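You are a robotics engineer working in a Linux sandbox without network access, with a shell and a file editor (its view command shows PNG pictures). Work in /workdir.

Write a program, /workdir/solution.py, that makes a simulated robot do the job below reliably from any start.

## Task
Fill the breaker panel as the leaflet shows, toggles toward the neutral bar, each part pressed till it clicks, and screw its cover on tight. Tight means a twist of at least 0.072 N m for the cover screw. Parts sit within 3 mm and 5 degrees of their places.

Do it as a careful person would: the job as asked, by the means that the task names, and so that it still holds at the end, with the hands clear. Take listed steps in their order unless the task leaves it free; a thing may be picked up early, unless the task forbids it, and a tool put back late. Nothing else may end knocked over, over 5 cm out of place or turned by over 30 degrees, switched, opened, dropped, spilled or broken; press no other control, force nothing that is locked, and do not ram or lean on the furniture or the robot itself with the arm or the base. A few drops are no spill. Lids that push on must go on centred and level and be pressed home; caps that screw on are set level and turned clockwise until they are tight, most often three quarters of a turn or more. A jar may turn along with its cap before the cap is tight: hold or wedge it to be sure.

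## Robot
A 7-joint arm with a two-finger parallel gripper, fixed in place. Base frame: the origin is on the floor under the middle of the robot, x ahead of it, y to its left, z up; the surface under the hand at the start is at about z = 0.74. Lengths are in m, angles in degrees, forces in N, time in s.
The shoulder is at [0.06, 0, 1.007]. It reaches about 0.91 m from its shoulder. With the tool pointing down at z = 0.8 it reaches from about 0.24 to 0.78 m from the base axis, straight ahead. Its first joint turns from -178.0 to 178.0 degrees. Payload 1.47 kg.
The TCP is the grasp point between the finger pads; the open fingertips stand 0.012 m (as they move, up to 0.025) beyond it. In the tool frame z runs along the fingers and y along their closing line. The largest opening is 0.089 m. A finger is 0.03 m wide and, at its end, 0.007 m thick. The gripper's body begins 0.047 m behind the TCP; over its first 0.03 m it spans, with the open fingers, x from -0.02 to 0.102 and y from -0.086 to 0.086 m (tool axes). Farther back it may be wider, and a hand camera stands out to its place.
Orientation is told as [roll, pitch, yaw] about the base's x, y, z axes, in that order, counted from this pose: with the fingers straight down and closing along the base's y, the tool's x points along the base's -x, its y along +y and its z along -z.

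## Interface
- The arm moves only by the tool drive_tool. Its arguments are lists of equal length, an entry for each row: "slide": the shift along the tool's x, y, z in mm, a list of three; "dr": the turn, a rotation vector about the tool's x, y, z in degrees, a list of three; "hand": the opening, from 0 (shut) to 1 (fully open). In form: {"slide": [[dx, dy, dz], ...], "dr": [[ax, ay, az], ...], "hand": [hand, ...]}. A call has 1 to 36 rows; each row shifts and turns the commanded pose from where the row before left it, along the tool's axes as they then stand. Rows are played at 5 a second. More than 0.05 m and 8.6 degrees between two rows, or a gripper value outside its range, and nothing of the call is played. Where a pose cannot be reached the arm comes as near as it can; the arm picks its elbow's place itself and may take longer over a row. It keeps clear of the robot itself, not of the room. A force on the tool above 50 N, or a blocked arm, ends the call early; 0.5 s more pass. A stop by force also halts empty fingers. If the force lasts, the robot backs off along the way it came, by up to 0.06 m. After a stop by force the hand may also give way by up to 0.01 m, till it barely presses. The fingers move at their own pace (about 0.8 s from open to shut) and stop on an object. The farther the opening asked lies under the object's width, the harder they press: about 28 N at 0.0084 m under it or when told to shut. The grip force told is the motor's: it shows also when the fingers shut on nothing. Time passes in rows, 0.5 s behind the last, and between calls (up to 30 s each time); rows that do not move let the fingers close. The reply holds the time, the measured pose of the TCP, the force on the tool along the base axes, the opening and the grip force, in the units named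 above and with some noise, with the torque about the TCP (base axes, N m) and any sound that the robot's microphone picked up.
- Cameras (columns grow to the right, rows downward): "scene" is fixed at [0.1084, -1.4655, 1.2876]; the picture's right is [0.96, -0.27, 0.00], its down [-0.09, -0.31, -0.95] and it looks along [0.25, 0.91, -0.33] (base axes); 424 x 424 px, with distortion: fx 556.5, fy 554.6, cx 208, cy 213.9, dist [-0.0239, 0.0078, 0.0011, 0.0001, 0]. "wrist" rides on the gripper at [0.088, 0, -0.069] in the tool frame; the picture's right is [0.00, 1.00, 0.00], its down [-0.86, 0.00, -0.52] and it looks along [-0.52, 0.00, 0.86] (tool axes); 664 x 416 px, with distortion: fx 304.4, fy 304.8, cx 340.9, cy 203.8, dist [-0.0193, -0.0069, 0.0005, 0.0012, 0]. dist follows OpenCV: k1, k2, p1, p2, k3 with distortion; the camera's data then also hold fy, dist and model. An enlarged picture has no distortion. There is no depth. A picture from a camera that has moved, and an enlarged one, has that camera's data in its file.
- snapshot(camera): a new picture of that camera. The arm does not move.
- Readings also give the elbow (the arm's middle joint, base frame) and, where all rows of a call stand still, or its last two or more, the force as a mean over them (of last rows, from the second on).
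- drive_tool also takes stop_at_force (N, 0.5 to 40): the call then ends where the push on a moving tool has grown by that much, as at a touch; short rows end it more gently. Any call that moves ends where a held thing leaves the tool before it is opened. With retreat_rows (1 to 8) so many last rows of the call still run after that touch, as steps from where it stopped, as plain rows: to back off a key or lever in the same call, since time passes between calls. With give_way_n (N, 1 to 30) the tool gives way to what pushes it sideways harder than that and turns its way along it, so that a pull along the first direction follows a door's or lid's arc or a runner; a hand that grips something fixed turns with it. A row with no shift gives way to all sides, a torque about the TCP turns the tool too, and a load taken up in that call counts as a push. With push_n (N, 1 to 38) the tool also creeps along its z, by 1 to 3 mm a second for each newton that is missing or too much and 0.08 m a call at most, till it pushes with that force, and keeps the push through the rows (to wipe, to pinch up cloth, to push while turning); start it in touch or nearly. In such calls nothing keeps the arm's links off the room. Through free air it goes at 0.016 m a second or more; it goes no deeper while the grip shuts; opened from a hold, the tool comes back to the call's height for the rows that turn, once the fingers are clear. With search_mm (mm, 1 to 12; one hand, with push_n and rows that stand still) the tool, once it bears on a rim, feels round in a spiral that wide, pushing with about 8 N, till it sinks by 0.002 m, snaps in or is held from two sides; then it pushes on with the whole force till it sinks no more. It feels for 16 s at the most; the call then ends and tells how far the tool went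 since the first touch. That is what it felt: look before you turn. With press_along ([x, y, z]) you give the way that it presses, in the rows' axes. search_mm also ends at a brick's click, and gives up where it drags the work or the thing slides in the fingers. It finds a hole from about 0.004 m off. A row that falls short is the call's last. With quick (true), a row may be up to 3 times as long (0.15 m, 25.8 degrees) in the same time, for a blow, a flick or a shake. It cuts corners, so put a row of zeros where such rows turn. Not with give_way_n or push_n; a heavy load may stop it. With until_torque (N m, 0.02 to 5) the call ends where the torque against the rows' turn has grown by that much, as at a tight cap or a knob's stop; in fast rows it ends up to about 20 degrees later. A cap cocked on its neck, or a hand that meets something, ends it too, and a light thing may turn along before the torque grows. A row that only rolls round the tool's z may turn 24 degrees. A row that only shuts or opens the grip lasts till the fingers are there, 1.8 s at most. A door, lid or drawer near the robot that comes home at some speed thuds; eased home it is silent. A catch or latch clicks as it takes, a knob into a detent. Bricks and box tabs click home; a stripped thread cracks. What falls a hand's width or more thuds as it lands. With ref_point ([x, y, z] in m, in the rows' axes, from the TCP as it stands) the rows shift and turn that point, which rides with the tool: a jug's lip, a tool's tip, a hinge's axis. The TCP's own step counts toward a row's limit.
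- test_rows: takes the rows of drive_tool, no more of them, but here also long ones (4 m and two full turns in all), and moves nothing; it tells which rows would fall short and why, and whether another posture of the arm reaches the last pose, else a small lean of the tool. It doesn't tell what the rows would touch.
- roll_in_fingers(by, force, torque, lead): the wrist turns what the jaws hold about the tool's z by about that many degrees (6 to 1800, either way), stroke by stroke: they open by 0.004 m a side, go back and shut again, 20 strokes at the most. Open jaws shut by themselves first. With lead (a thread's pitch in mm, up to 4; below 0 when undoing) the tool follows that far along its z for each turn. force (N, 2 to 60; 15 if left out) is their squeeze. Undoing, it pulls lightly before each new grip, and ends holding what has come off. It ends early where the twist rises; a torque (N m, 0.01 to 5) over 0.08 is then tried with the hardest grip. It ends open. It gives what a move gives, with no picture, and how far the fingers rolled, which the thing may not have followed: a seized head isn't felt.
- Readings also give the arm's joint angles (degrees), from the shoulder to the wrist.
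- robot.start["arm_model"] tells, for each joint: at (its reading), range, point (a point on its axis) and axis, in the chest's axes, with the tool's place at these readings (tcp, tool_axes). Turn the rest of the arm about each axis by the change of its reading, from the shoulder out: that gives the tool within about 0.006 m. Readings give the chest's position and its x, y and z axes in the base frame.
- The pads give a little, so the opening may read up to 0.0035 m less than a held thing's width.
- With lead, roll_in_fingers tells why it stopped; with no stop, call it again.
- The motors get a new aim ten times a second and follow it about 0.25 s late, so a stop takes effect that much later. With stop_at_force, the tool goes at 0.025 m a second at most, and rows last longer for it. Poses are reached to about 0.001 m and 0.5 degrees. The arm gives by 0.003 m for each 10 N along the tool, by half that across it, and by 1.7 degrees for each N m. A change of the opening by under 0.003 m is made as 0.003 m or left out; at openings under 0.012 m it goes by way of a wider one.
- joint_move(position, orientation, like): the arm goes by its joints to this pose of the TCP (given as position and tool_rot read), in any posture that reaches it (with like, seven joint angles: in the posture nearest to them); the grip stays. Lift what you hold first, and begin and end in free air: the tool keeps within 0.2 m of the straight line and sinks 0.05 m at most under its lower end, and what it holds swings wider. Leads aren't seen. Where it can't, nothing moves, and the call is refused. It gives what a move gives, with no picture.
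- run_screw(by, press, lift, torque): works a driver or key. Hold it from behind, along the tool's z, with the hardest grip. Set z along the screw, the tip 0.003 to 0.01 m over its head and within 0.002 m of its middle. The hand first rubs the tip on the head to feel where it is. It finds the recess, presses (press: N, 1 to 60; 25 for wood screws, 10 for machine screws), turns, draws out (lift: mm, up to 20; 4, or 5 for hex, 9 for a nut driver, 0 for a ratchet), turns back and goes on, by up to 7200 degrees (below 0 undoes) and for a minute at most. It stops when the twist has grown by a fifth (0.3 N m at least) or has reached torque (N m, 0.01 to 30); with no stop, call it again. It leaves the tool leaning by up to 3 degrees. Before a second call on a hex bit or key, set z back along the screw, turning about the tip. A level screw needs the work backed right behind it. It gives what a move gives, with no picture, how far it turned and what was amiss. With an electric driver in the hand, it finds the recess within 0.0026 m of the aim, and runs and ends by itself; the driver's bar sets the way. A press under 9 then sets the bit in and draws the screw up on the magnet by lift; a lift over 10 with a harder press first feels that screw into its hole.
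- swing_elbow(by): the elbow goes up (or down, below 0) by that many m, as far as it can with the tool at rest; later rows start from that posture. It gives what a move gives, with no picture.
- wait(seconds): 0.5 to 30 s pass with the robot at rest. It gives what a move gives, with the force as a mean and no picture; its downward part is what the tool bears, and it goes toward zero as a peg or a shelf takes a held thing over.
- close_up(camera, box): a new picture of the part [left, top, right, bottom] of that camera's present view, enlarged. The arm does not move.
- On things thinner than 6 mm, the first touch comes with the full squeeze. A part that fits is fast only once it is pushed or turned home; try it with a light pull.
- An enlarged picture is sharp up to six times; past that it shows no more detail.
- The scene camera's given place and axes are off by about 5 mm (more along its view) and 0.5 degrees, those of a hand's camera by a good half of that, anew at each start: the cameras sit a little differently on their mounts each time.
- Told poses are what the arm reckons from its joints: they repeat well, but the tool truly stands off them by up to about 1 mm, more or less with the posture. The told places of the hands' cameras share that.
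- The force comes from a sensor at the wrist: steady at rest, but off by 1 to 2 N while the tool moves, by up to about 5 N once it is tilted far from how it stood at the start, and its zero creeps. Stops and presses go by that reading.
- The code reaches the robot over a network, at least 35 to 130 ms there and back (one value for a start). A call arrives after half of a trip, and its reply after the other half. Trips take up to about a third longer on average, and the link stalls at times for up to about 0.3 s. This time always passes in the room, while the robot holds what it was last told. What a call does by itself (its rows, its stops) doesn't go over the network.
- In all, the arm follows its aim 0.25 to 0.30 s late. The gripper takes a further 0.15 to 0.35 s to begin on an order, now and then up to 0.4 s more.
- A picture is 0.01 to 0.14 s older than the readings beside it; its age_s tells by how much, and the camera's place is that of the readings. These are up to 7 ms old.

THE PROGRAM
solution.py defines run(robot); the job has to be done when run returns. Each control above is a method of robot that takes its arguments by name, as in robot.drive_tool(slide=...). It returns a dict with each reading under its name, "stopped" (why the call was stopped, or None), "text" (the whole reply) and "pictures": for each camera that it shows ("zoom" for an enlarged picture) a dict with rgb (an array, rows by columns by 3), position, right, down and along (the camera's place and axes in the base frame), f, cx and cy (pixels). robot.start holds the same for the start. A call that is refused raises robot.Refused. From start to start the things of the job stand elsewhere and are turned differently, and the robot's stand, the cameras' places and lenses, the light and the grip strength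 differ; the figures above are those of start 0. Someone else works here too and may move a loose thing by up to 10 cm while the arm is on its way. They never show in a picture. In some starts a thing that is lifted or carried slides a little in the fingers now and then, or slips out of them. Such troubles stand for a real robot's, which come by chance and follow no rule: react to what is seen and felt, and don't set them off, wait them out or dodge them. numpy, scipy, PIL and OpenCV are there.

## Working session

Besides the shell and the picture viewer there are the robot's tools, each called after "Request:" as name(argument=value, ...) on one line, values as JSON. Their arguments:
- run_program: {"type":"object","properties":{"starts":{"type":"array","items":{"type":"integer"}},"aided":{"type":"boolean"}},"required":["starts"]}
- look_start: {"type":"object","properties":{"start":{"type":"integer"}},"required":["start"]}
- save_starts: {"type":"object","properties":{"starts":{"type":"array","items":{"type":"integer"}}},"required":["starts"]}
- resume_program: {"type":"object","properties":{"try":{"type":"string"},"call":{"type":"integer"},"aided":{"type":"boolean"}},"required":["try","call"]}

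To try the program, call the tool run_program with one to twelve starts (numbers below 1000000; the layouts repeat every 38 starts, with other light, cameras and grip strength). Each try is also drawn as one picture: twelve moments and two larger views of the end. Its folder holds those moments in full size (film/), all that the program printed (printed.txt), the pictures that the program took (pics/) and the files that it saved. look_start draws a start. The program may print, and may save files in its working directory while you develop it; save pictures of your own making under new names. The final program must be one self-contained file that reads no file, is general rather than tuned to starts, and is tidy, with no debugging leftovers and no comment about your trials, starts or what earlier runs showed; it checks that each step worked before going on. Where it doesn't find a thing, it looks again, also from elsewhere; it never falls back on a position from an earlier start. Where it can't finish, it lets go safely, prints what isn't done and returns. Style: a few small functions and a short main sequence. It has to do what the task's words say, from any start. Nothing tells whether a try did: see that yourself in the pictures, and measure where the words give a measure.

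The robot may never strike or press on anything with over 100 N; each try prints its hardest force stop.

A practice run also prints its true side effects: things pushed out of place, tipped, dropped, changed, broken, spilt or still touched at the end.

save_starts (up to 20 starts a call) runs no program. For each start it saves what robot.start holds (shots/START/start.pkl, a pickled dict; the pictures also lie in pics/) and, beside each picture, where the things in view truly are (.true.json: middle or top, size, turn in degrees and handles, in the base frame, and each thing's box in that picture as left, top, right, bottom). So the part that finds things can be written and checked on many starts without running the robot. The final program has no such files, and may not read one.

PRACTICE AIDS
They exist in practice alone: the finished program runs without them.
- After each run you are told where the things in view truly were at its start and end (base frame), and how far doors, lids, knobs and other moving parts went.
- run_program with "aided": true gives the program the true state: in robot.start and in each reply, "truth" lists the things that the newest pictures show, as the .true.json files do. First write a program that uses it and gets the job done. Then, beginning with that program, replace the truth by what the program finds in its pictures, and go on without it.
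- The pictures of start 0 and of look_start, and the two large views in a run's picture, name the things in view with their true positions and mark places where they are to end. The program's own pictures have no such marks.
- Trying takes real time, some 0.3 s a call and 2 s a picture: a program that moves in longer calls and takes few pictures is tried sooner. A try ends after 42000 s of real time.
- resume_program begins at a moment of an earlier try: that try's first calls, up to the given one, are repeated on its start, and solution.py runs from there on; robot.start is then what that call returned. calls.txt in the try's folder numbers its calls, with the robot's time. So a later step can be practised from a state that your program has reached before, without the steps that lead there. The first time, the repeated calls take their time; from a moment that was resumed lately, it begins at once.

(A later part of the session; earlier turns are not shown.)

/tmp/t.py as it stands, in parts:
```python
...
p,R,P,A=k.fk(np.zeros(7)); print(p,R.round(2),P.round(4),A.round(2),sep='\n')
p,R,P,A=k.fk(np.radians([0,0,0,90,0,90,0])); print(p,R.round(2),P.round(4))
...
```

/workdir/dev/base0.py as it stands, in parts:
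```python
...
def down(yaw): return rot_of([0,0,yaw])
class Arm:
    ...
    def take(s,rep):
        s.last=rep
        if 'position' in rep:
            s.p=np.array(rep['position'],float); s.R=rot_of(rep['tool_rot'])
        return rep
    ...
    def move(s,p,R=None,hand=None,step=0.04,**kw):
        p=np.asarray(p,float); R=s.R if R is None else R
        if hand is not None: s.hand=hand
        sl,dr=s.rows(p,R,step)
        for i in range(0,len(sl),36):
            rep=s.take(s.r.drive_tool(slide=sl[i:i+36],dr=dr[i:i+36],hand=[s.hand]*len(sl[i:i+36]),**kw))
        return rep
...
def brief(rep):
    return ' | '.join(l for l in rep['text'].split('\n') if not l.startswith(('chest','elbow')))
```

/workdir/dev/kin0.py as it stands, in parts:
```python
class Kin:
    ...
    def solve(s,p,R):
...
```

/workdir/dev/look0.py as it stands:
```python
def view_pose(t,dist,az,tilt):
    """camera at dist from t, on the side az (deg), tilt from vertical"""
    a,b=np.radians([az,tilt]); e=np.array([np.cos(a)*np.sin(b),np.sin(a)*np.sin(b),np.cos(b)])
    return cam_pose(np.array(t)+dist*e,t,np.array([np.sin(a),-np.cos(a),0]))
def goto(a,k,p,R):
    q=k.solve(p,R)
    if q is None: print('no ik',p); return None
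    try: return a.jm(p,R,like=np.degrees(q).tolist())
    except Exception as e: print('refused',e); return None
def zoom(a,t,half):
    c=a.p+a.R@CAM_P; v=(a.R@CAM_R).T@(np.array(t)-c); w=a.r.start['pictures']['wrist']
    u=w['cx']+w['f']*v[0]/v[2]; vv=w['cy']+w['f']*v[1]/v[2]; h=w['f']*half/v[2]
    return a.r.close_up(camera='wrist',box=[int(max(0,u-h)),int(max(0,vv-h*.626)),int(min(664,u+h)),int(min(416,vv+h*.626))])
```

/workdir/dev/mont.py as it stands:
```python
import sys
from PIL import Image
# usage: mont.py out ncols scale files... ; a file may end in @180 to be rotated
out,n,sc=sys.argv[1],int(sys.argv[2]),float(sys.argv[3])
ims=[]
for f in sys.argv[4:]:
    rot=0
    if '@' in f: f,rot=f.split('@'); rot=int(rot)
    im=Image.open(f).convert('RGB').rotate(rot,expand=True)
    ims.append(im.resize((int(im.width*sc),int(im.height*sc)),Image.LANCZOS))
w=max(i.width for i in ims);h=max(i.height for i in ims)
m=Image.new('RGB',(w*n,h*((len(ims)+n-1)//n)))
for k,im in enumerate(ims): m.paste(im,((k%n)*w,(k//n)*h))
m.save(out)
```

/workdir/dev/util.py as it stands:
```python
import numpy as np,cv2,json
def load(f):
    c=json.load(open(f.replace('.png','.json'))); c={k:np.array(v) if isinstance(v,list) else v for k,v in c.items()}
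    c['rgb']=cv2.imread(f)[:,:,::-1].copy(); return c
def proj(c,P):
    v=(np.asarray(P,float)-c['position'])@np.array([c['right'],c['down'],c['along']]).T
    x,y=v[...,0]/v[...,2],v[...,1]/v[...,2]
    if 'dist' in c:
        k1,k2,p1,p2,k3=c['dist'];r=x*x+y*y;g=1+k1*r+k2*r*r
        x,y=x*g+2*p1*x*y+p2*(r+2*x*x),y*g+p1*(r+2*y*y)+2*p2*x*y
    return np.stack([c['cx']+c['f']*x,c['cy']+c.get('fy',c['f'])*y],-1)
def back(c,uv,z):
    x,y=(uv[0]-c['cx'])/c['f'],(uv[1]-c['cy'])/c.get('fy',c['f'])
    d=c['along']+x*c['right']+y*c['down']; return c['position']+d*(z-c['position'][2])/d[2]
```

```bash
cd /workdir; P=runs/005_start9/pics; ls $P/*zoom.png | xargs -n1 basename | tr '\n' ' '; cut -c1-110 runs/005_start9/printed.txt; python3 dev/mont.py /tmp/a.png 2 1 $(ls $P/*zoom.png | head -6)
```

```text
002_zoom.png 005_zoom.png 008_zoom.png 010_zoom.png 013_zoom.png 015_zoom.png 018_zoom.png 020_zoom.png 023_zoom.png 025_zoom.png 028_zoom.png 030_zoom.png 033_zoom.png 035_zoom.png 038_zoom.png 040_zoom.png 043_zoom.png 045_zoom.png 048_zoom.png 050_zoom.png 052_zoom.png 055_zoom.png 058_zoom.png 0 0 clock: 3.8 | position: [0.4704, -0.0249, 0.9152] | tool_rot: [0.1, 30.9, 180.0] | force: [-0.1, 0.2, 0.4] 
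90 0 clock: 7.0 | position: [0.5095, -0.0649, 0.9153] | tool_rot: [-0.1, 31.2, -90.1] | force: [0.1, 0.2, 0.0]
-90 0 clock: 12.8 | position: [0.5103, 0.0149, 0.9158] | tool_rot: [0.0, 31.2, 89.9] | force: [-0.1, 0.1, 0.0]
0 35 clock: 16.2 | position: [0.5726, -0.0253, 0.9181] | tool_rot: [0.0, -3.7, -180.0] | force: [-0.2, 0.4, 0.
90 40 clock: 18.5 | position: [0.5099, 0.0511, 0.9121] | tool_rot: [-0.1, -9.0, -89.6] | force: [0.4, -0.2, -0
-90 40 clock: 22.2 | position: [0.5099, -0.1009, 0.9127] | tool_rot: [0.0, -9.0, 90.0] | force: [0.2, 0.0, 0.0
170 40 clock: 27.8 | position: [0.4347, -0.0117, 0.9127] | tool_rot: [0.2, -8.9, -10.2] | force: [0.0, 0.1, 0.
no ik [0.3072998 0.041     0.8474614]
[0.347, 0.041, 0.752] 47 50 clock: 31.6 | position: [0.3903, 0.087, 0.8571] | tool_rot: [-0.1, -18.7, -132.9] 
[0.347, 0.041, 0.752] -43 50 clock: 33.5 | position: [0.3932, -0.0024, 0.8564] | tool_rot: [-0.1, -19.0, 136.9
[0.347, 0.041, 0.752] 137 50 clock: 36.8 | position: [0.3009, 0.0843, 0.856] | tool_rot: [0.0, -18.8, -42.8] |
[0.656, 0.196, 0.746] 90 0 clock: 39.3 | position: [0.6559, 0.1562, 0.8404] | tool_rot: [0.0, 31.2, -89.7] | f
[0.656, 0.196, 0.746] 107 50 clock: 41.3 | position: [0.6374, 0.2563, 0.8503] | tool_rot: [0.1, -18.9, -73.0] 
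[0.656, 0.196, 0.746] -73 50 clock: 45.0 | position: [0.6749, 0.1363, 0.8508] | tool_rot: [-0.1, -18.8, 106.8]
[0.352, -0.196, 0.743] 0 0 clock: 49.5 | position: [0.3121, -0.1958, 0.8189] | tool_rot: [-0.3, 31.1, 179.8] |
[0.352, -0.196, 0.743] -80 50 clock: 53.1 | position: [0.3625, -0.258, 0.8474] | tool_rot: [-0.2, -18.6, 100.0
[0.453, 0.23, 0.745] 0 0 clock: 55.5 | position: [0.4128, 0.2305, 0.9012] | tool_rot: [0.0, 31.5, 179.9] | for
[0.453, 0.23, 0.745] 90 0 clock: 60.0 | position: [0.4534, 0.1901, 0.9006] | tool_rot: [-0.2, 31.0, -90.1] | f
[0.453, 0.23, 0.745] 0 50 clock: 63.5 | position: [0.5464, 0.2306, 0.875] | tool_rot: [0.0, -19.2, 179.8] | fo
[0.453, 0.23, 0.745] 90 50 clock: 65.6 | position: [0.4531, 0.3236, 0.875] | tool_rot: [-0.2, -19.0, -89.9] | 
[0.5, -0.405, 0.755] 0 0 clock: 68.7 | position: [0.4595, -0.4055, 0.8505] | tool_rot: [-0.2, 30.9, -180.0] | 
no ik [ 0.51092764 -0.46697372  0.85962927]
[0.493, -0.224, 0.77] 0 0 clock: 70.5 | position: [0.4534, -0.2238, 0.8855] | tool_rot: [0.0, 31.2, 179.9] | f
[0.493, -0.224, 0.77] -93 55 clock: 73.8 | position: [0.4889, -0.3123, 0.8805] | tool_rot: [0.1, -23.9, 86.8] 
[0.493, -0.224, 0.77] -3 55 clock: 75.9 | position: [0.5816, -0.2284, 0.8801] | tool_rot: [0.0, -23.8, 177.0] 
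```

View /tmp/a.png

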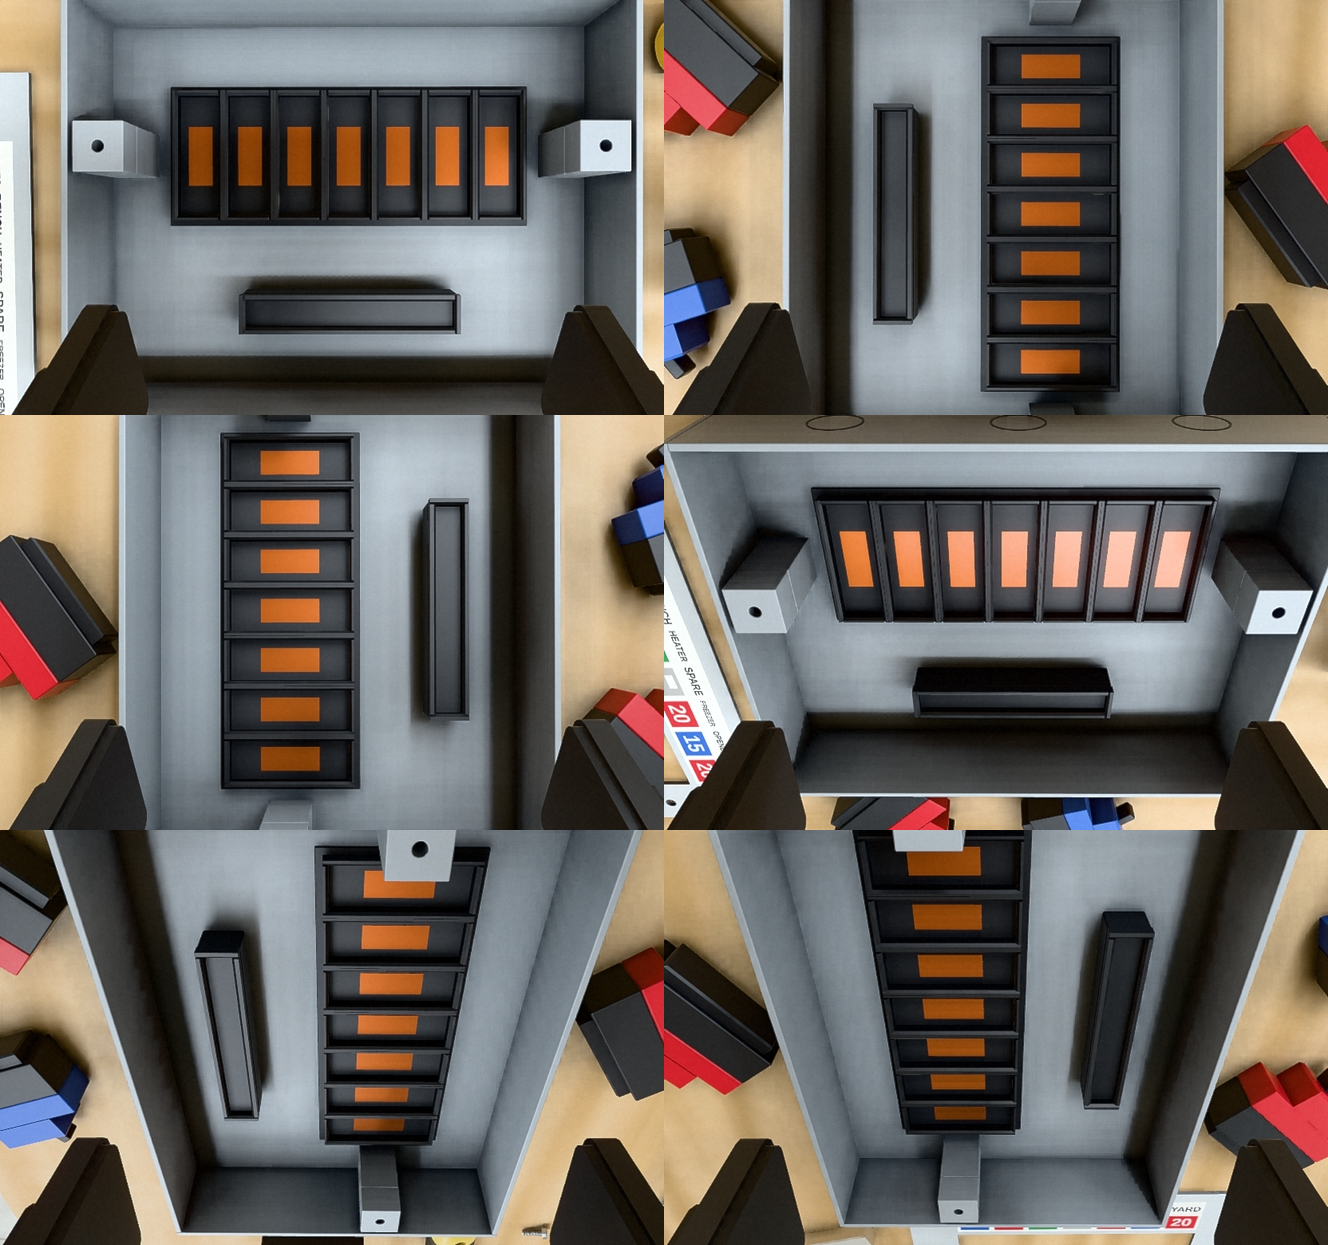

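```bash
cd /workdir; P=runs/005_start9/pics; L=($(ls $P/*zoom.png)); python3 dev/mont.py /tmp/a.png 2 1 ${L[@]:7:8}; python3 dev/mont.py /tmp/b.png 2 1 ${L[@]:15:8}
```

```text
(no output)
```

View /tmp/a.png

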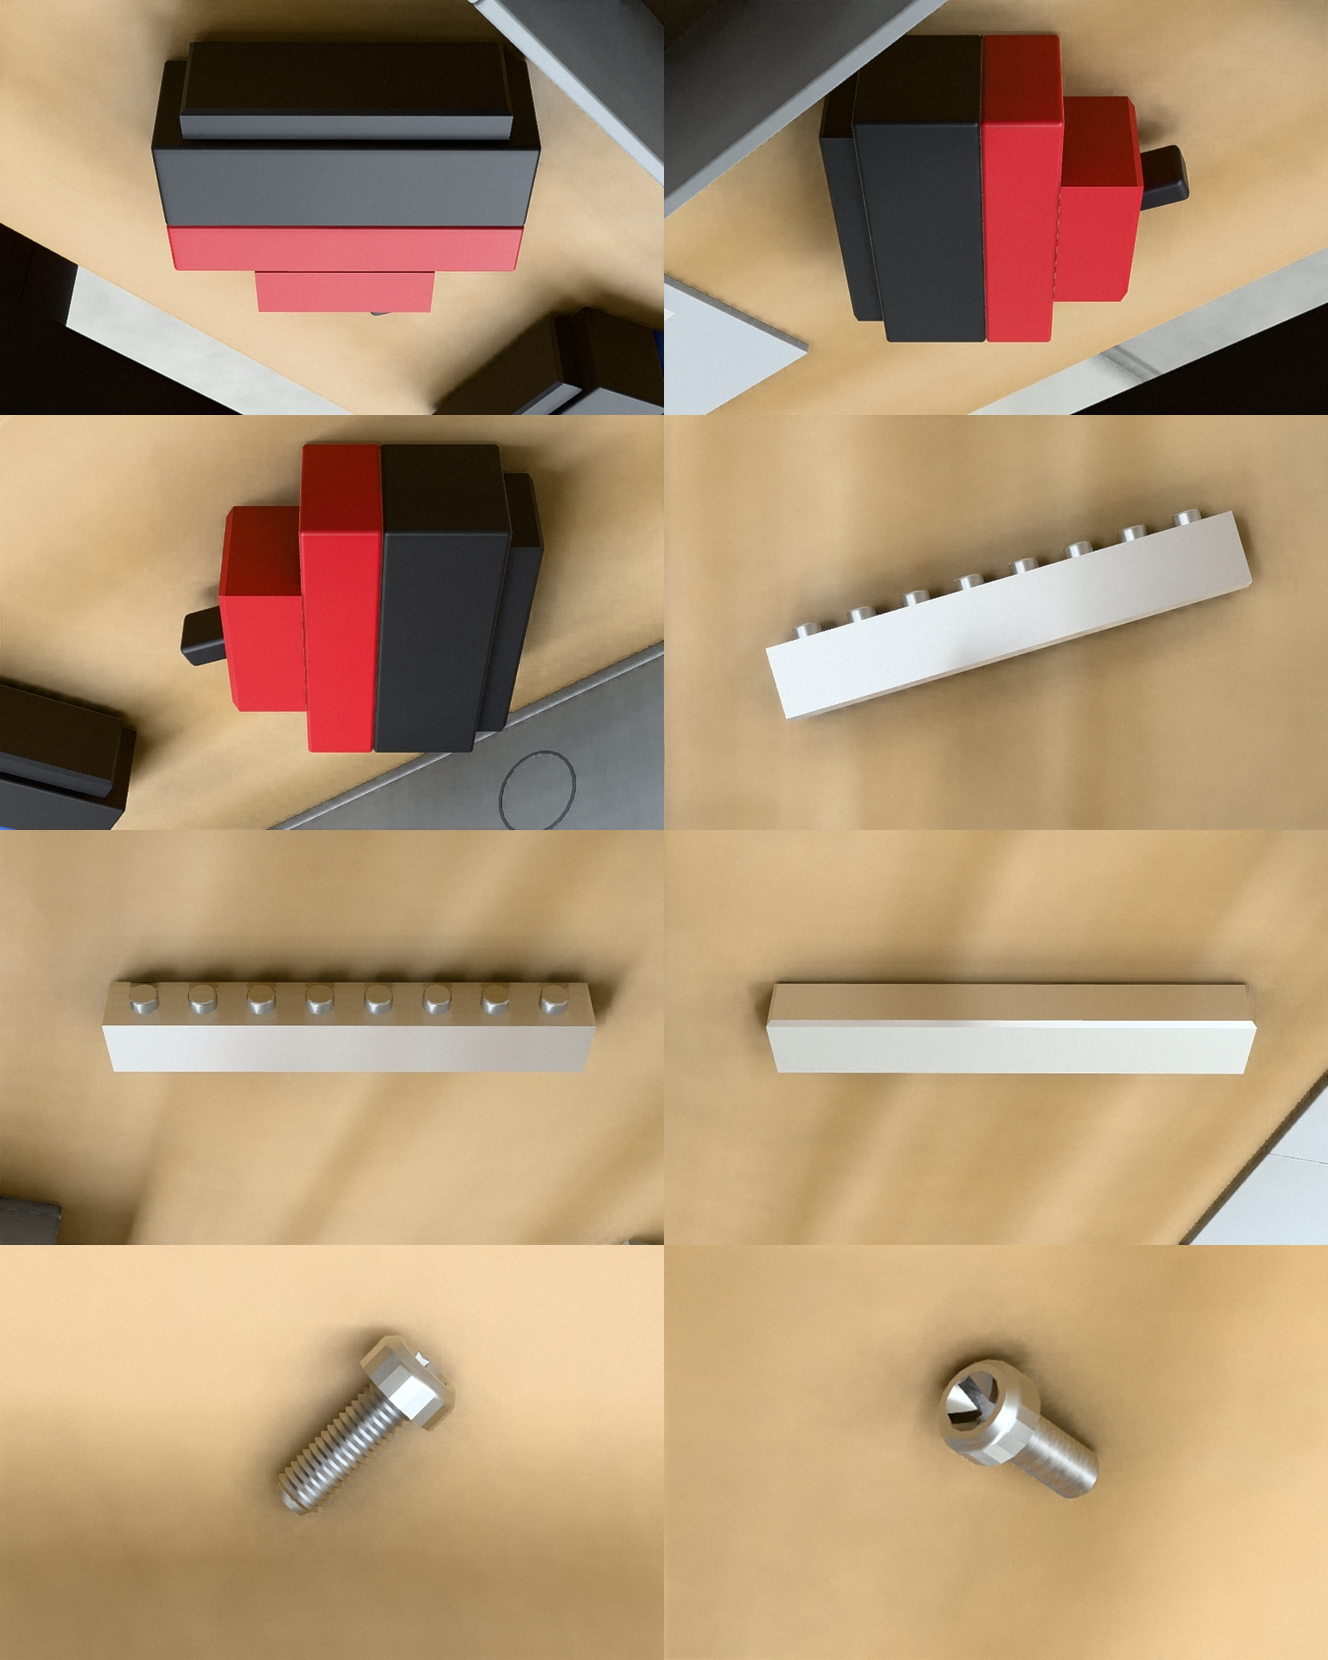

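View /tmp/b.png

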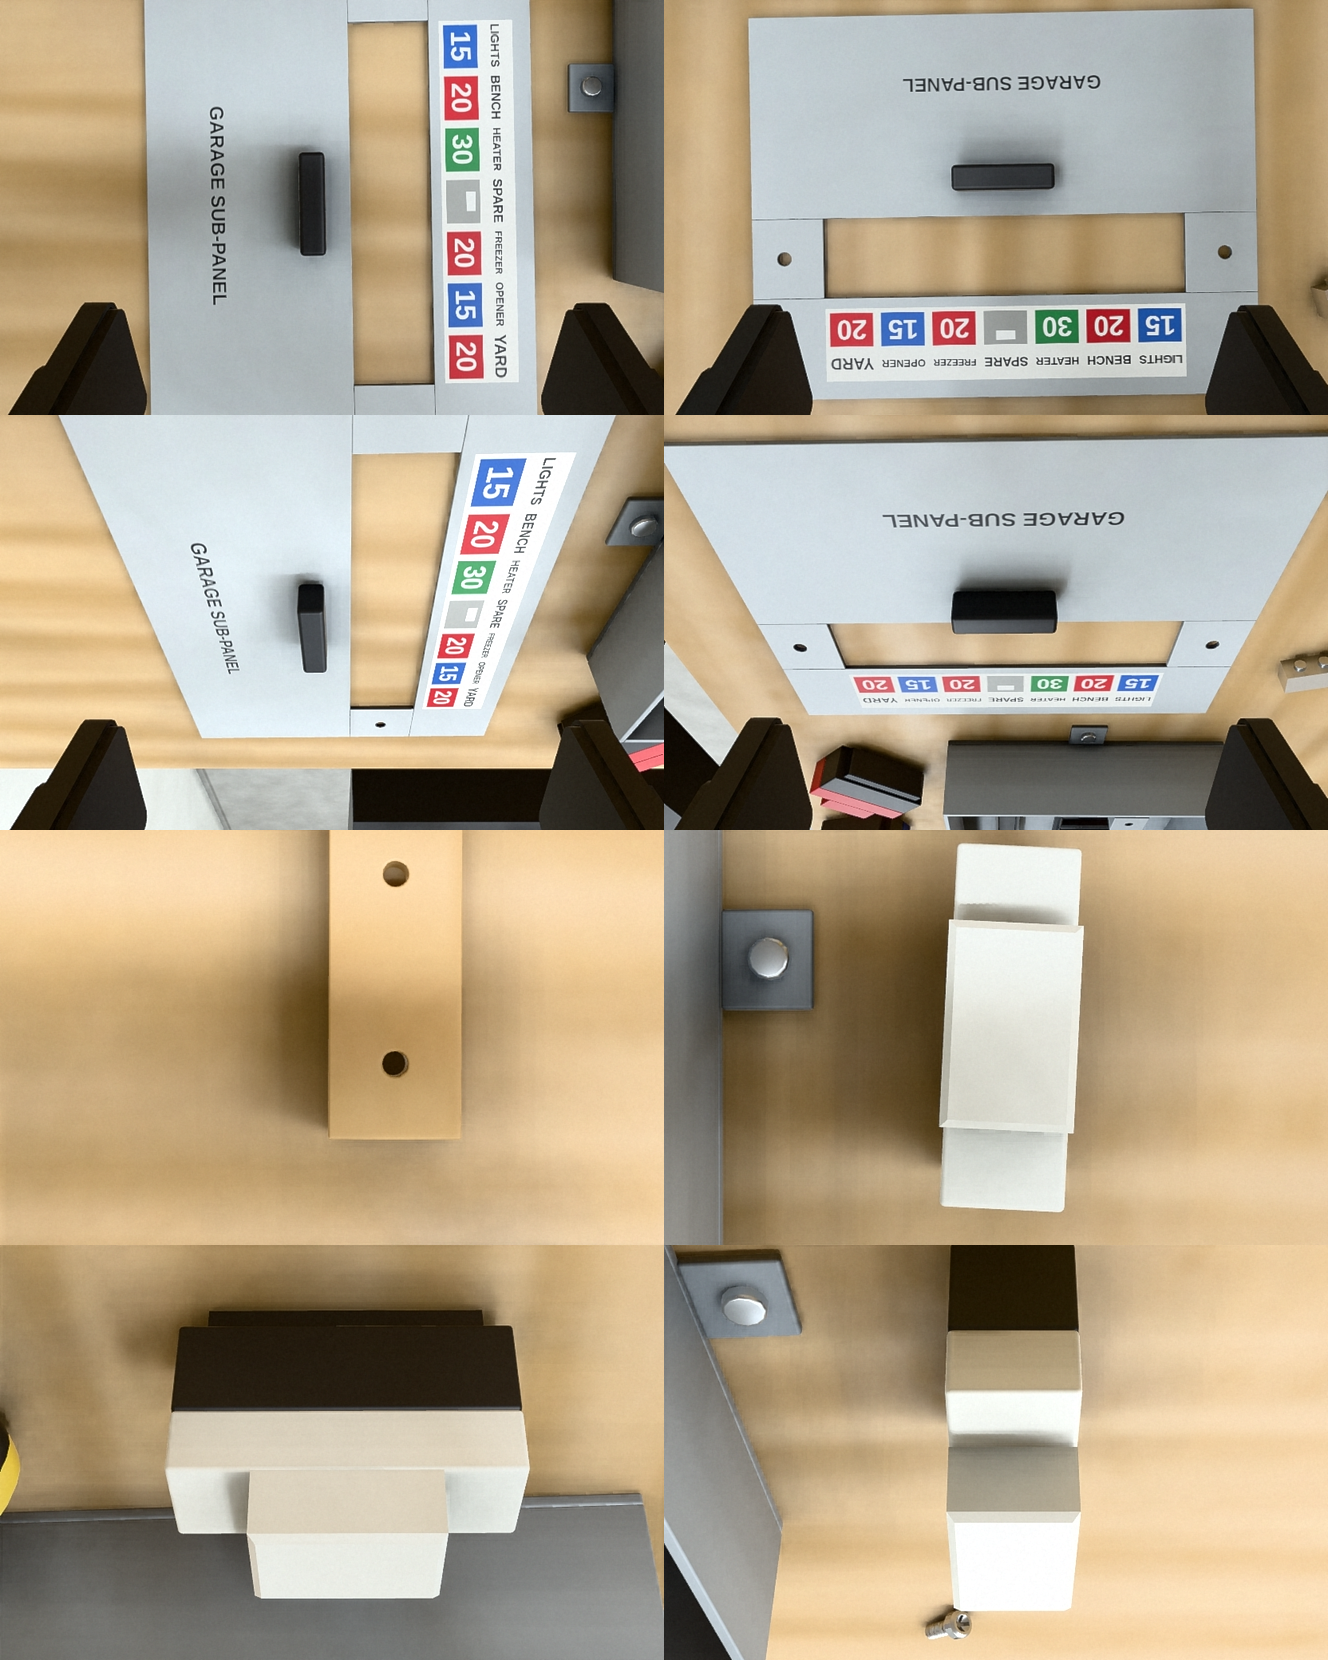

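```bash
cd /workdir; cat > dev/meas1.py <<'E'
import sys,glob; sys.path.insert(0,'dev')
from util import *
from scipy.optimize import least_squares
from scipy.spatial.transform import Rotation as Rot
F=sorted(glob.glob('runs/005_start9/pics/*zoom.png')); C=[load(f) for f in F]
def fix(c,x):
    c=dict(c); M=np.array([c['right'],c['down'],c['along']]).T; M=Rot.from_matrix(M).as_matrix()
    c['position']=c['position']+M@x[:3]; M=M@Rot.from_rotvec(x[3:6]).as_matrix(); c['right'],c['down'],c['along']=M.T; return c
obs=[]
for i in range(7):
    c=C[i]; rgb=c['rgb'].astype(float)
    m=((rgb[...,0]-rgb[...,1])>55)&((rgb[...,1]-rgb[...,2])>15)
    n,lab,st,cen=cv2.connectedComponentsWithStats(m.astype(np.uint8))
    L=[]
    for j in range(1,n):
        if st[j,4]<300: continue
        v,u=np.nonzero(lab==j); d=c['along']+np.outer((u-c['cx'])/c['f'],c['right'])+np.outer((v-c['cy'])/c['f'],c['down'])
        t=(0.748-c['position'][2])/d[:,2]; P=c['position']+d*t[:,None]; w=t**3
        p=(P*w[:,None]).sum(0)/w.sum(); A=(w/abs(0.748-c['position'][2])).sum()/c['f']**2*1e6
        k=int(round((p[1]+0.025)/0.0255))
        if abs(p[0]-.53)<.02 and abs(k)<4: L.append((k,proj(c,p),A,p))
    print(i,[(k,int(A),(p[:2]*1000).round(1).tolist()) for k,_,A,p in L][::3])
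    if i<4: obs+=[(i,k,uv) for k,uv,A,p in L]
holes={0:[(97,146),(605.5,145.5)],3:[(755-664,612-415),(1279-664,612-415)],4:[(419,848.5-830),(380,1221-830)],5:[None,(959-664,1212-830)]}
holes[5]=[(959-664,1212-830),None]
def res(x):
    r=[];u=np.array([np.cos(x[9]),np.sin(x[9]),0]);v=np.array([-u[1],u[0],0])
    for i,k,uv in obs: r+=list(proj(fix(C[i],x),x[6:9]+k*x[10]*v)-uv)
    for i,h in holes.items():
        for s,uv in zip((1,-1),h):
            if uv: r+=list(proj(fix(C[i],x),x[6:9]+s*x[11]*v+[0,0,x[12]])-uv)
    return np.array(r)
s=least_squares(res,[0,0,0,0,0,0,.53,-.025,.748,0,.0255,.11,.04],x_scale=.001,loss='soft_l1')
X=s.x
if __name__=='__main__':
    print((X*1000).round(2),np.degrees(X[3:6]),np.abs(res(X)).mean(),np.abs(res(X)).max())
C=[fix(c,X) for c in C]
def tri(*o):
    A=np.zeros((3,3));b=np.zeros(3)
    for i,u,v in o:
        c=C[i];u%=664;v%=415;d=c['along']+(u-c['cx'])/c['f']*c['right']+(v-c['cy'])/c['f']*c['down'];d/=np.linalg.norm(d)
        M=np.eye(3)-np.outer(d,d);A+=M;b+=M@c['position']
    p=np.linalg.solve(A,b); return p,max(np.linalg.norm(proj(C[i],p)-[u%664,v%415]) for i,u,v in o)
u=np.array([np.cos(X[9]),np.sin(X[9]),0]);v=np.array([-u[1],u[0],0])
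def inbox(p): return (np.array([(p-X[6:9])@u,(p-X[6:9])@v,p[2]-.74])*1000).round(1)
if __name__=='__main__':
  for name,o in {'sock far left':((0,171,88),(1,1119,37),(2,221,788),(4,490,847)),
    'sock near right':((0,526,225),(1,982,391),(2,360,433),(3,1190,621)),
    'holder near left':((0,239,334),(1,874,104),(2,469,720),(4,195,953),(3,915,717)),
    'holder far right':((0,461,294),(1,914,324),(2,429,499),(4,260,1119),(3,1113,693)),
    'post l in near':((0,122,173),(3,784,633),(4,454,880)),
    'post l in far':((0,122,120),(3,777,590),(4,387,880)),
    'post r in near':((0,584,174),(3,1250,633),(4,361,1211)),
    'rim far right':((4,496,1235),(6,0,0))[:1]*1}.items():
    if len(o)>1: p,e=tri(*o);print(name,inbox(p),round(e,1))
E
python3 dev/meas1.py
```

```text
0 [(3, 333, [535.9, 42.9]), (0, 347, [535.7, -32.5]), (-3, 358, [535.5, -108.3])]
1 [(3, 349, [538.6, 46.0]), (0, 356, [538.4, -29.7]), (-3, 350, [538.2, -105.2])]
2 [(-3, 357, [532.3, -105.4]), (0, 348, [532.5, -30.0]), (3, 326, [532.5, 45.8])]
3 [(3, 364, [536.9, 42.9]), (0, 347, [536.6, -32.6]), (-2, 216, [532.7, -82.8])]
4 [(3, 252, [536.4, 45.9]), (0, 352, [537.9, -28.0]), (-3, 169, [532.5, -104.1])]
5 [(-3, 288, [531.9, -106.1]), (0, 330, [532.6, -31.5])]
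6 [(3, 328, [534.6, 48.8]), (0, 334, [534.5, -26.9]), (-3, 330, [534.4, -102.3])]
[-4.0000e-01  2.0000e-02 -1.8900e+00 -5.9000e-01 -9.2500e+00  1.9400e+00
  5.3571e+02 -2.9830e+01  7.4673e+02 -4.0800e+00  2.5500e+01  1.0977e+02
  4.5130e+01] [-0.03396002 -0.52975563  0.11105043] 0.3468971572441051 6.627823221913957
sock far left [35.9 92.4  4.7] 0.6
sock near right [-35.7 -92.1   6.3] 1.7
holder near left [-87.7  53.3  24.6] 1.0
holder far right [-68.4 -53.4  24.9] 2.0
post l in near [-2.1 98.2 59.8] 44.0
post l in far [ 3.  99.2 47.3] 36.8
post r in near [ -11.8 -101.5   50.3] 1.1
```

```bash
cd /workdir; cat > dev/meas2.py <<'E'
from meas1 import *
def pl(i,u,v,z): return back(C[i],(u%664,v%415),z)
def fr(o,yaw):
    a=np.radians(yaw);R=np.array([[np.cos(a),np.sin(a),0],[-np.sin(a),np.cos(a),0],[0,0,1]]); return lambda p:((R@(p-o))*1000).round(1)
f=fr(np.array([.347,.041,.74]),47)
print('breaker')
for n,o in {'body a':((7,152,149),(8,886,341),(9,511,531)),'body b':((7,541,149),(8,853,124),(9,473,751)),
 'band a':((7,167,226),(8,986,341),(9,383,531)),'band b':((7,523,226),(8,982,123),(9,374,751)),
 'sh a':((7,175,270),(8,1052,341),(9,301,531)),'sh b':((7,516,270),(8,1064,122),(9,309,751)),
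 'nose a':((7,258,311),(8,1121,301),(9,229,596)),'nose b':((7,431,311),(8,1133,186),(9,240,711)),
 'foot a':((7,181,116),(8,856,320),(9,543,547)),'foot b':((7,513,116),(8,821,137),(9,503,730)),
 'tog':((8,1189,192),(9,196,665)),'tog2':((8,1141,210),(9,227,660))}.items():
    p,e=tri(*o); print(n,f(p),round(e,1))
print('tog plane',[f(pl(8,*uv,.758)) for uv in ((1141,210),(1189,199),(1181,177),(1143,188))])
print('bar'); f=fr(np.array([.656,.196,.74]),-163)
for n,o in {'top a':((10,766,648),(11,103,1025),(12,1244,1073)),'top b':((10,1232,511),(11,596,1025),(12,778,1073)),
 'bot a':((10,786,718),(11,114,1071),(12,1256,1027)),'stud':((10,806,624),(11,145,995)),'stud8':((10,1186,510),(11,554,995))}.items():
    p,e=tri(*o); print(n,f(p),round(e,1))
print('screw'); f=fr(np.array([.352,-.196,.74]),0)
for n,uv,z in (('tip',(290,1503),.7425),('head top',(421,1369),.7445),('head l',(361,1362),.7445),('head r',(432,1431),.7445),('head l2',(384,1336),.7445),('sh l',(276,1478),.7425),('sh r',(312,1511),.7425)): print(n,f(pl(13,*uv,z)))
print('cover'); f=fr(np.array([.453,.23,.74]),-179)
for n,o in {'hole a':((16,1224,252),(18,1212,645)),'hole b':((16,784,259),(18,800,648),(17,380,725)),'handle':((15,300,153),(16,1054,164),(18,1057,616))}.items():
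    p,e=tri(*o); print(n,f(p),round(e,1))
for uv in ((749,18),(1253,9),(824,219),(1185,212),(826,298),(1186,292),(826,310),(1186,376),(1224,252),(784,259),(831,313),(873,346),(1138,309),(1181,342)): print(uv,f(pl(16,*uv,.743)))
print([f(pl(16,*uv,.761)) for uv in ((951,165),(1054,164),(1054,189))])
print('block',[pl(19,*uv,.756).round(4) for uv in ((396,874),(395,1063),(382,1063),(409,1063),(329,1138),(461,1138))])
print('box')
for n,o in {'rim far right in':((4,490,1231),(3,1328,452))[:1]}.items(): pass
for i,uvs in {0:((62,100),(70,100),(643,100),(636,100),(72,120),(122,120),(122,173),(584,120),(90,146),(104,146)),1:((783,100),(790,100),(1218,100),(1223,100))}.items():
    print([inbox(pl(i,*uv,.792)) for uv in uvs])
print([inbox(pl(0,*uv,.765)) for uv in ((246,300),(453,300),(350,328),(350,333),(350,294))])
print([inbox(pl(0,*uv,.751)) for uv in ((350,96),(350,90),(350,216),(350,222),(326,150),(329,150),(372,150),(368,150))])
print([inbox(pl(0,*uv,.747)) for uv in ((337,127),(360,185))])
E
cd dev; sed -i "s#glob.glob('runs#glob.glob('/workdir/runs#" meas1.py; python3 meas2.py
```

```text
0 [(3, 333, [535.9, 42.9]), (0, 347, [535.7, -32.5]), (-3, 358, [535.5, -108.3])]
1 [(3, 349, [538.6, 46.0]), (0, 356, [538.4, -29.7]), (-3, 350, [538.2, -105.2])]
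2 [(-3, 357, [532.3, -105.4]), (0, 348, [532.5, -30.0]), (3, 326, [532.5, 45.8])]
3 [(3, 364, [536.9, 42.9]), (0, 347, [536.6, -32.6]), (-2, 216, [532.7, -82.8])]
4 [(3, 252, [536.4, 45.9]), (0, 352, [537.9, -28.0]), (-3, 169, [532.5, -104.1])]
5 [(-3, 288, [531.9, -106.1]), (0, 330, [532.6, -31.5])]
6 [(3, 328, [534.6, 48.8]), (0, 334, [534.5, -26.9]), (-3, 330, [534.4, -102.3])]
breaker
body a [29.5 36.  24.1] 2.0
body b [ 29.2 -35.9  24.1] 3.0
band a [ 6.5 36.1 23.9] 1.8
band b [  6.2 -35.9  23.9] 3.6
sh a [-8.5 36.2 23.8] 3.2
sh b [ -8.7 -36.2  23.8] 2.9
nose a [-23.   19.2  24.4] 3.6
nose b [-23.  -19.1  24.4] 0.9
foot a [36.2 30.  22.2] 2.4
foot b [ 35.8 -30.3  22.1] 1.8
tog [-33.9 -10.7  18.4] 7.4
tog2 [-25.6  -6.5  20. ] 1.9
tog plane [array([-26.4,  -4.1,  18. ]), array([-35.8,  -7.6,  18. ]), array([-33.3, -14.3,  18. ]), array([-26.1, -11. ,  18. ])]
bar
top a [49.8 -8.  11.7] 4.4
top b [-51.   -7.3  12. ] 4.6
bot a [50.   7.2 11.6] 2.9
stud [ 41.  -10.9   6.1] 1.0
stud8 [-43.5 -10.2   6.1] 3.3
screw
tip [-6.   5.8  2.5]
head top [ 6.3 -6.3  4.5]
head l [ 7.  -0.8  4.5]
head r [ 0.6 -7.3  4.5]
head l2 [ 9.3 -2.9  4.5]
sh l [-3.6  7.1  2.5]
sh r [-6.7  3.7  2.5]
cover
hole a [-109.6   25.8    3. ] 0.0
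hole b [109.5  24.9   2.9] 0.5
handle [-24.4 -17.9  19.1] 1.0
(749, 18) [124.3 -95.6   3. ]
(1253, 9) [-126.2  -94.     3. ]
(824, 219) [88.8  5.5  3. ]
(1185, 212) [-90.8   5.7   3. ]
(826, 298) [88.7 45.   3. ]
(1186, 292) [-90.5  45.3   3. ]
(826, 310) [88.8 51.   3. ]
(1186, 376) [-89.7  87.    3. ]
(1224, 252) [-109.6   25.9    3. ]
(784, 259) [109.3  25.1   3. ]
(831, 313) [86.3 52.6  3. ]
(873, 346) [65.6 69.4  3. ]
(1138, 309) [-66.6  53.3   3. ]
(1181, 342) [-87.6  70.1   3. ]
[array([ 23.1, -18.6,  21. ]), array([-24.6, -18. ,  21. ]), array([-24.4,  -6.5,  21. ])]
block [array([ 0.5337, -0.4158,  0.756 ]), array([ 0.4937, -0.4156,  0.756 ]), array([ 0.4937, -0.4128,  0.756 ]), array([ 0.4937, -0.4185,  0.756 ]), array([ 0.4777, -0.4016,  0.756 ]), array([ 0.4778, -0.4295,  0.756 ])]
box
[array([ 19.7, 124.9,  52. ]), array([ 19.7, 121.4,  52. ]), array([  19.4, -125.6,   52. ]), array([  19.4, -122.7,   52. ]), array([ 11. , 120.6,  52. ]), array([11. , 98.8, 52. ]), array([-11.9,  98.8,  52. ]), array([  10.9, -100.4,   52. ]), array([ -0.2, 112.8,  52. ]), array([ -0.2, 106.7,  52. ])]
[array([-120.4,   49.4,   52. ]), array([-117.3,   49.4,   52. ]), array([68.1, 49.6, 52. ]), array([70.3, 49.6, 52. ])]
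[array([-71.5,  49.7,  25. ]), array([-71.3, -50.2,  25. ]), array([-84.9,  -0.6,  25. ]), array([-87.4,  -0.6,  25. ]), array([-68.5,  -0.6,  25. ])]
[array([30. , -0.8, 11. ]), array([33. , -0.8, 11. ]), array([-31.1,  -0.8,  11. ]), array([-34.1,  -0.8,  11. ]), array([ 2.5, 11.4, 11. ]), array([ 2.5,  9.9, 11. ]), array([  2.5, -12. ,  11. ]), array([  2.5, -10. ,  11. ])]
[array([14.8,  5.8,  7. ]), array([-15.1,  -6.1,   7. ])]
```

```bash
cd /workdir
cat dev/base0.py dev/kin0.py dev/look0.py > solution.py; cat >> solution.py <<'E'
def run(robot):
    a=Arm(robot);k=Kin(robot.start); sc=robot.start['scene'] if 'scene' in robot.start else robot.start['pictures']['scene']
    def shot(half=.16):
        t=a.p+[0,0,.11]; v=np.array([sc['right'],sc['down'],sc['along']])@(t-sc['position'])
        u=sc['cx']+sc['f']*v[0]/v[2]; w=sc['cy']+sc['f']*v[1]/v[2]; h=sc['f']*half/v[2]
        robot.close_up(camera='scene',box=[int(u-h),int(w-h),int(u+h),int(w+h)])
    p=np.array([0.36,-0.45,1.0]); d=p-sc['position']; az=np.degrees(np.arctan2(d[1],d[0]))
    goto(a,k,p,down(az+90)); shot()
    a.move(p,down(az)); shot()
    for w in (.05,.012):
        a.move(p,hand=w/.089); print(brief(a.take(robot.wait(seconds=1)))); shot(); robot.snapshot(camera='wrist')
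    p=np.array([0.35,-0.44,0.80]); a.move(p,down(180))
    for w in (0,.012,.04,.06,.076,.089):
        a.move([.35,-.44,.775],hand=w/.089); a.take(robot.wait(seconds=1))
        r=a.move([.35,-.44,.745],stop_at_force=3,step=.002); print(w,brief(r)[:330])
        r=a.take(robot.wait(seconds=.5)); print('    ',r['position'],r['force'],r['grip_width'])
        a.move([.35,-.44,.775])
E
```

```text
(no output)
```

Request:
run_program(starts=[0])

```text
start 0: the program ran to its end; ended at 60 s after 43 calls; force stops 0; side effects: none; picture: runs/006_start0/film.png
truly, at the start (base frame, m): panel cover middle [0.521, 0.219, 0.75], turned 71.0 degrees; fifteen amp breaker middle [0.463, -0.371, 0.752], turned 20.0 degrees; twenty amp breaker middle [0.658, -0.102, 0.752], turned -25.0 degrees; thirty amp breaker middle [0.609, -0.637, 0.752], turned -41.0 degrees; blank filler middle [0.411, -0.581, 0.752], turned -123.0 degrees; twenty amp breaker middle [0.337, -0.219, 0.752], turned 91.0 degrees; fifteen amp breaker middle [0.364, -0.097, 0.752], turned 52.0 degrees; twenty amp breaker middle [0.664, -0.237, 0.752], turned -109.0 degrees; neutral bar middle [0.702, 0.13, 0.746], turned -94.0 degrees; cover screw middle [0.344, -0.341, 0.743], turned 116.0 degrees
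truly, at the end (base frame, m): panel cover middle [0.521, 0.219, 0.75], turned 71.0 degrees; fifteen amp breaker middle [0.463, -0.371, 0.752], turned 20.0 degrees; twenty amp breaker middle [0.658, -0.102, 0.752], turned -25.0 degrees; thirty amp breaker middle [0.609, -0.637, 0.752], turned -41.0 degrees; blank filler middle [0.411, -0.581, 0.752], turned -123.0 degrees; twenty amp breaker middle [0.337, -0.219, 0.752], turned 91.0 degrees; fifteen amp breaker middle [0.364, -0.097, 0.752], turned 52.0 degrees; twenty amp breaker middle [0.664, -0.237, 0.752], turned -109.0 degrees; neutral bar middle [0.702, 0.13, 0.746], turned -94.0 degrees; cover screw middle [0.344, -0.341, 0.743], turned 116.0 degrees; cross screwdriver middle [0.642, -0.418, 0.755], turned -108.0 degrees
 | mean force: [0.0, -0.27, 0.32] | moment: [0.04, 0.01, 0.01] | grip_width: 0.012 | grip_force: 0.1 | joint angles: [-46.5, 12.9, -11.2, 95.7, 2.8, 71.6, 45.6]
0 clock: 20.8 | position: [0.3497, -0.4404, 0.7648] | tool_rot: [0.0, -0.3, -179.9] | force: [-0.3, -0.1, 0.7] | moment: [0.06, -0.01, 0.01] | grip_width: 0.0 | grip_force: 22.6 | joint angles: [-58.7, 28.3, 2.2, 115.0, -2.2, 36.9, -55.0] | joints allow a turn about the tool's z of: [270.0, -160.0] | stopped in row 7: the force on
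     [0.3499, -0.4405, 0.7648] [0.0, -0.3, 0.2] 0.0
0.012 clock: 27.6 | position: [0.3495, -0.4409, 0.7658] | tool_rot: [0.0, -0.4, -179.9] | force: [-0.3, 0.1, 0.9] | moment: [0.03, -0.02, 0.01] | grip_width: 0.012 | grip_force: 0.1 | joint angles: [-58.7, 28.3, 2.1, 114.9, -2.1, 37.1, -55.2] | joints allow a turn about the tool's z of: [270.0, -160.0] | stopped in row 7: the force on
     [0.3495, -0.441, 0.7658] [0.0, -0.1, 0.6] 0.012
0.04 clock: 34.6 | position: [0.3501, -0.441, 0.7647] | tool_rot: [0.0, -0.4, -179.9] | force: [-0.1, 0.0, 0.7] | moment: [0.05, 0.0, 0.01] | grip_width: 0.04 | grip_force: 0.0 | joint angles: [-58.5, 28.5, 2.0, 114.8, -2.1, 37.0, -55.2] | joints allow a turn about the tool's z of: [270.0, -160.0] | stopped in row 8: the force on the
     [0.3501, -0.441, 0.7647] [-0.2, -0.4, 0.3] 0.04
0.06 clock: 41.9 | position: [0.3497, -0.4408, 0.7618] | tool_rot: [0.1, -0.2, -179.9] | force: [-0.3, -0.1, 0.7] | moment: [0.06, -0.01, 0.02] | grip_width: 0.0601 | grip_force: 0.2 | joint angles: [-58.5, 28.7, 1.9, 115.1, -2.0, 36.3, -55.3] | joints allow a turn about the tool's z of: [270.0, -160.0] | stopped in row 10: the force
     [0.3498, -0.4408, 0.7618] [-0.1, 0.0, 0.2] 0.0601
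0.076 clock: 49.7 | position: [0.3503, -0.441, 0.7575] | tool_rot: [0.1, -0.2, -179.9] | force: [-0.3, -0.5, 1.1] | moment: [0.12, 0.0, 0.02] | grip_width: 0.076 | grip_force: 0.0 | joint angles: [-58.3, 29.3, 1.8, 115.0, -1.9, 35.8, -55.3] | joints allow a turn about the tool's z of: [270.0, -160.0] | stopped in row 12: the force on 
     [0.3503, -0.4409, 0.7576] [-0.5, -0.7, 1.0] 0.076
0.089 clock: 57.9 | position: [0.35, -0.4407, 0.7528] | tool_rot: [0.1, -0.2, -179.9] | force: [-0.1, -0.5, 0.7] | moment: [0.09, 0.02, 0.02] | grip_width: 0.0888 | grip_force: 0.3 | joint angles: [-58.2, 29.8, 1.6, 115.1, -1.9, 35.1, -55.3] | joints allow a turn about the tool's z of: [270.0, -160.0] | stopped in row 13: the force on
     [0.3501, -0.4407, 0.7528] [0.0, -0.4, 0.6] 0.0888
```

```bash
cd /workdir; P=runs/006_start0/pics; ls $P | grep png | tr '\n' ' '; grep -o "stopped in row 7.*" runs/006_start0/printed.txt | head -1; python3 dev/mont.py /tmp/a.png 3 1.3 $(ls $P/*zoom.png) $(ls $P/*wrist.png | tail -1); python3 - <<'E'
import sys,glob; sys.path.insert(0,'/workdir/dev')
from util import *
ims=[]
for f in sorted(glob.glob('/workdir/runs/006_start0/pics/*zoom.png')):
    c=load(f); p=np.array([.36,-.45,1.0]); d=p-c['position']; d[2]=0; d/=np.linalg.norm(d); h=np.array([d[1],-d[0],0])
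    X,Z=np.meshgrid(np.arange(-130,130,.5),np.arange(270,-40,-.5))
    uv=proj(c,p+X[...,None]*h/1000+Z[...,None]*np.array([0,0,.001])).astype(np.float32)
    im=cv2.remap(c['rgb'],uv[...,0],uv[...,1],cv2.INTER_CUBIC)
    for x in range(-120,130,20): im[::3,(x+130)*2]=(255,0,0) if x==0 else (0,160,255)
    for z in range(-20,270,20): im[(270-z)*2,::3]=(255,0,0) if z%100==0 else (0,160,255)
    ims.append(im)
cv2.imwrite('/tmp/a.png',np.hstack(ims)[:,:,::-1])
E
```

```text
000_scene.png 000_wrist.png 002_zoom.png 005_zoom.png 008_zoom.png 009_wrist.png 013_zoom.png 014_wrist.png stopped in row 7: the force on
```

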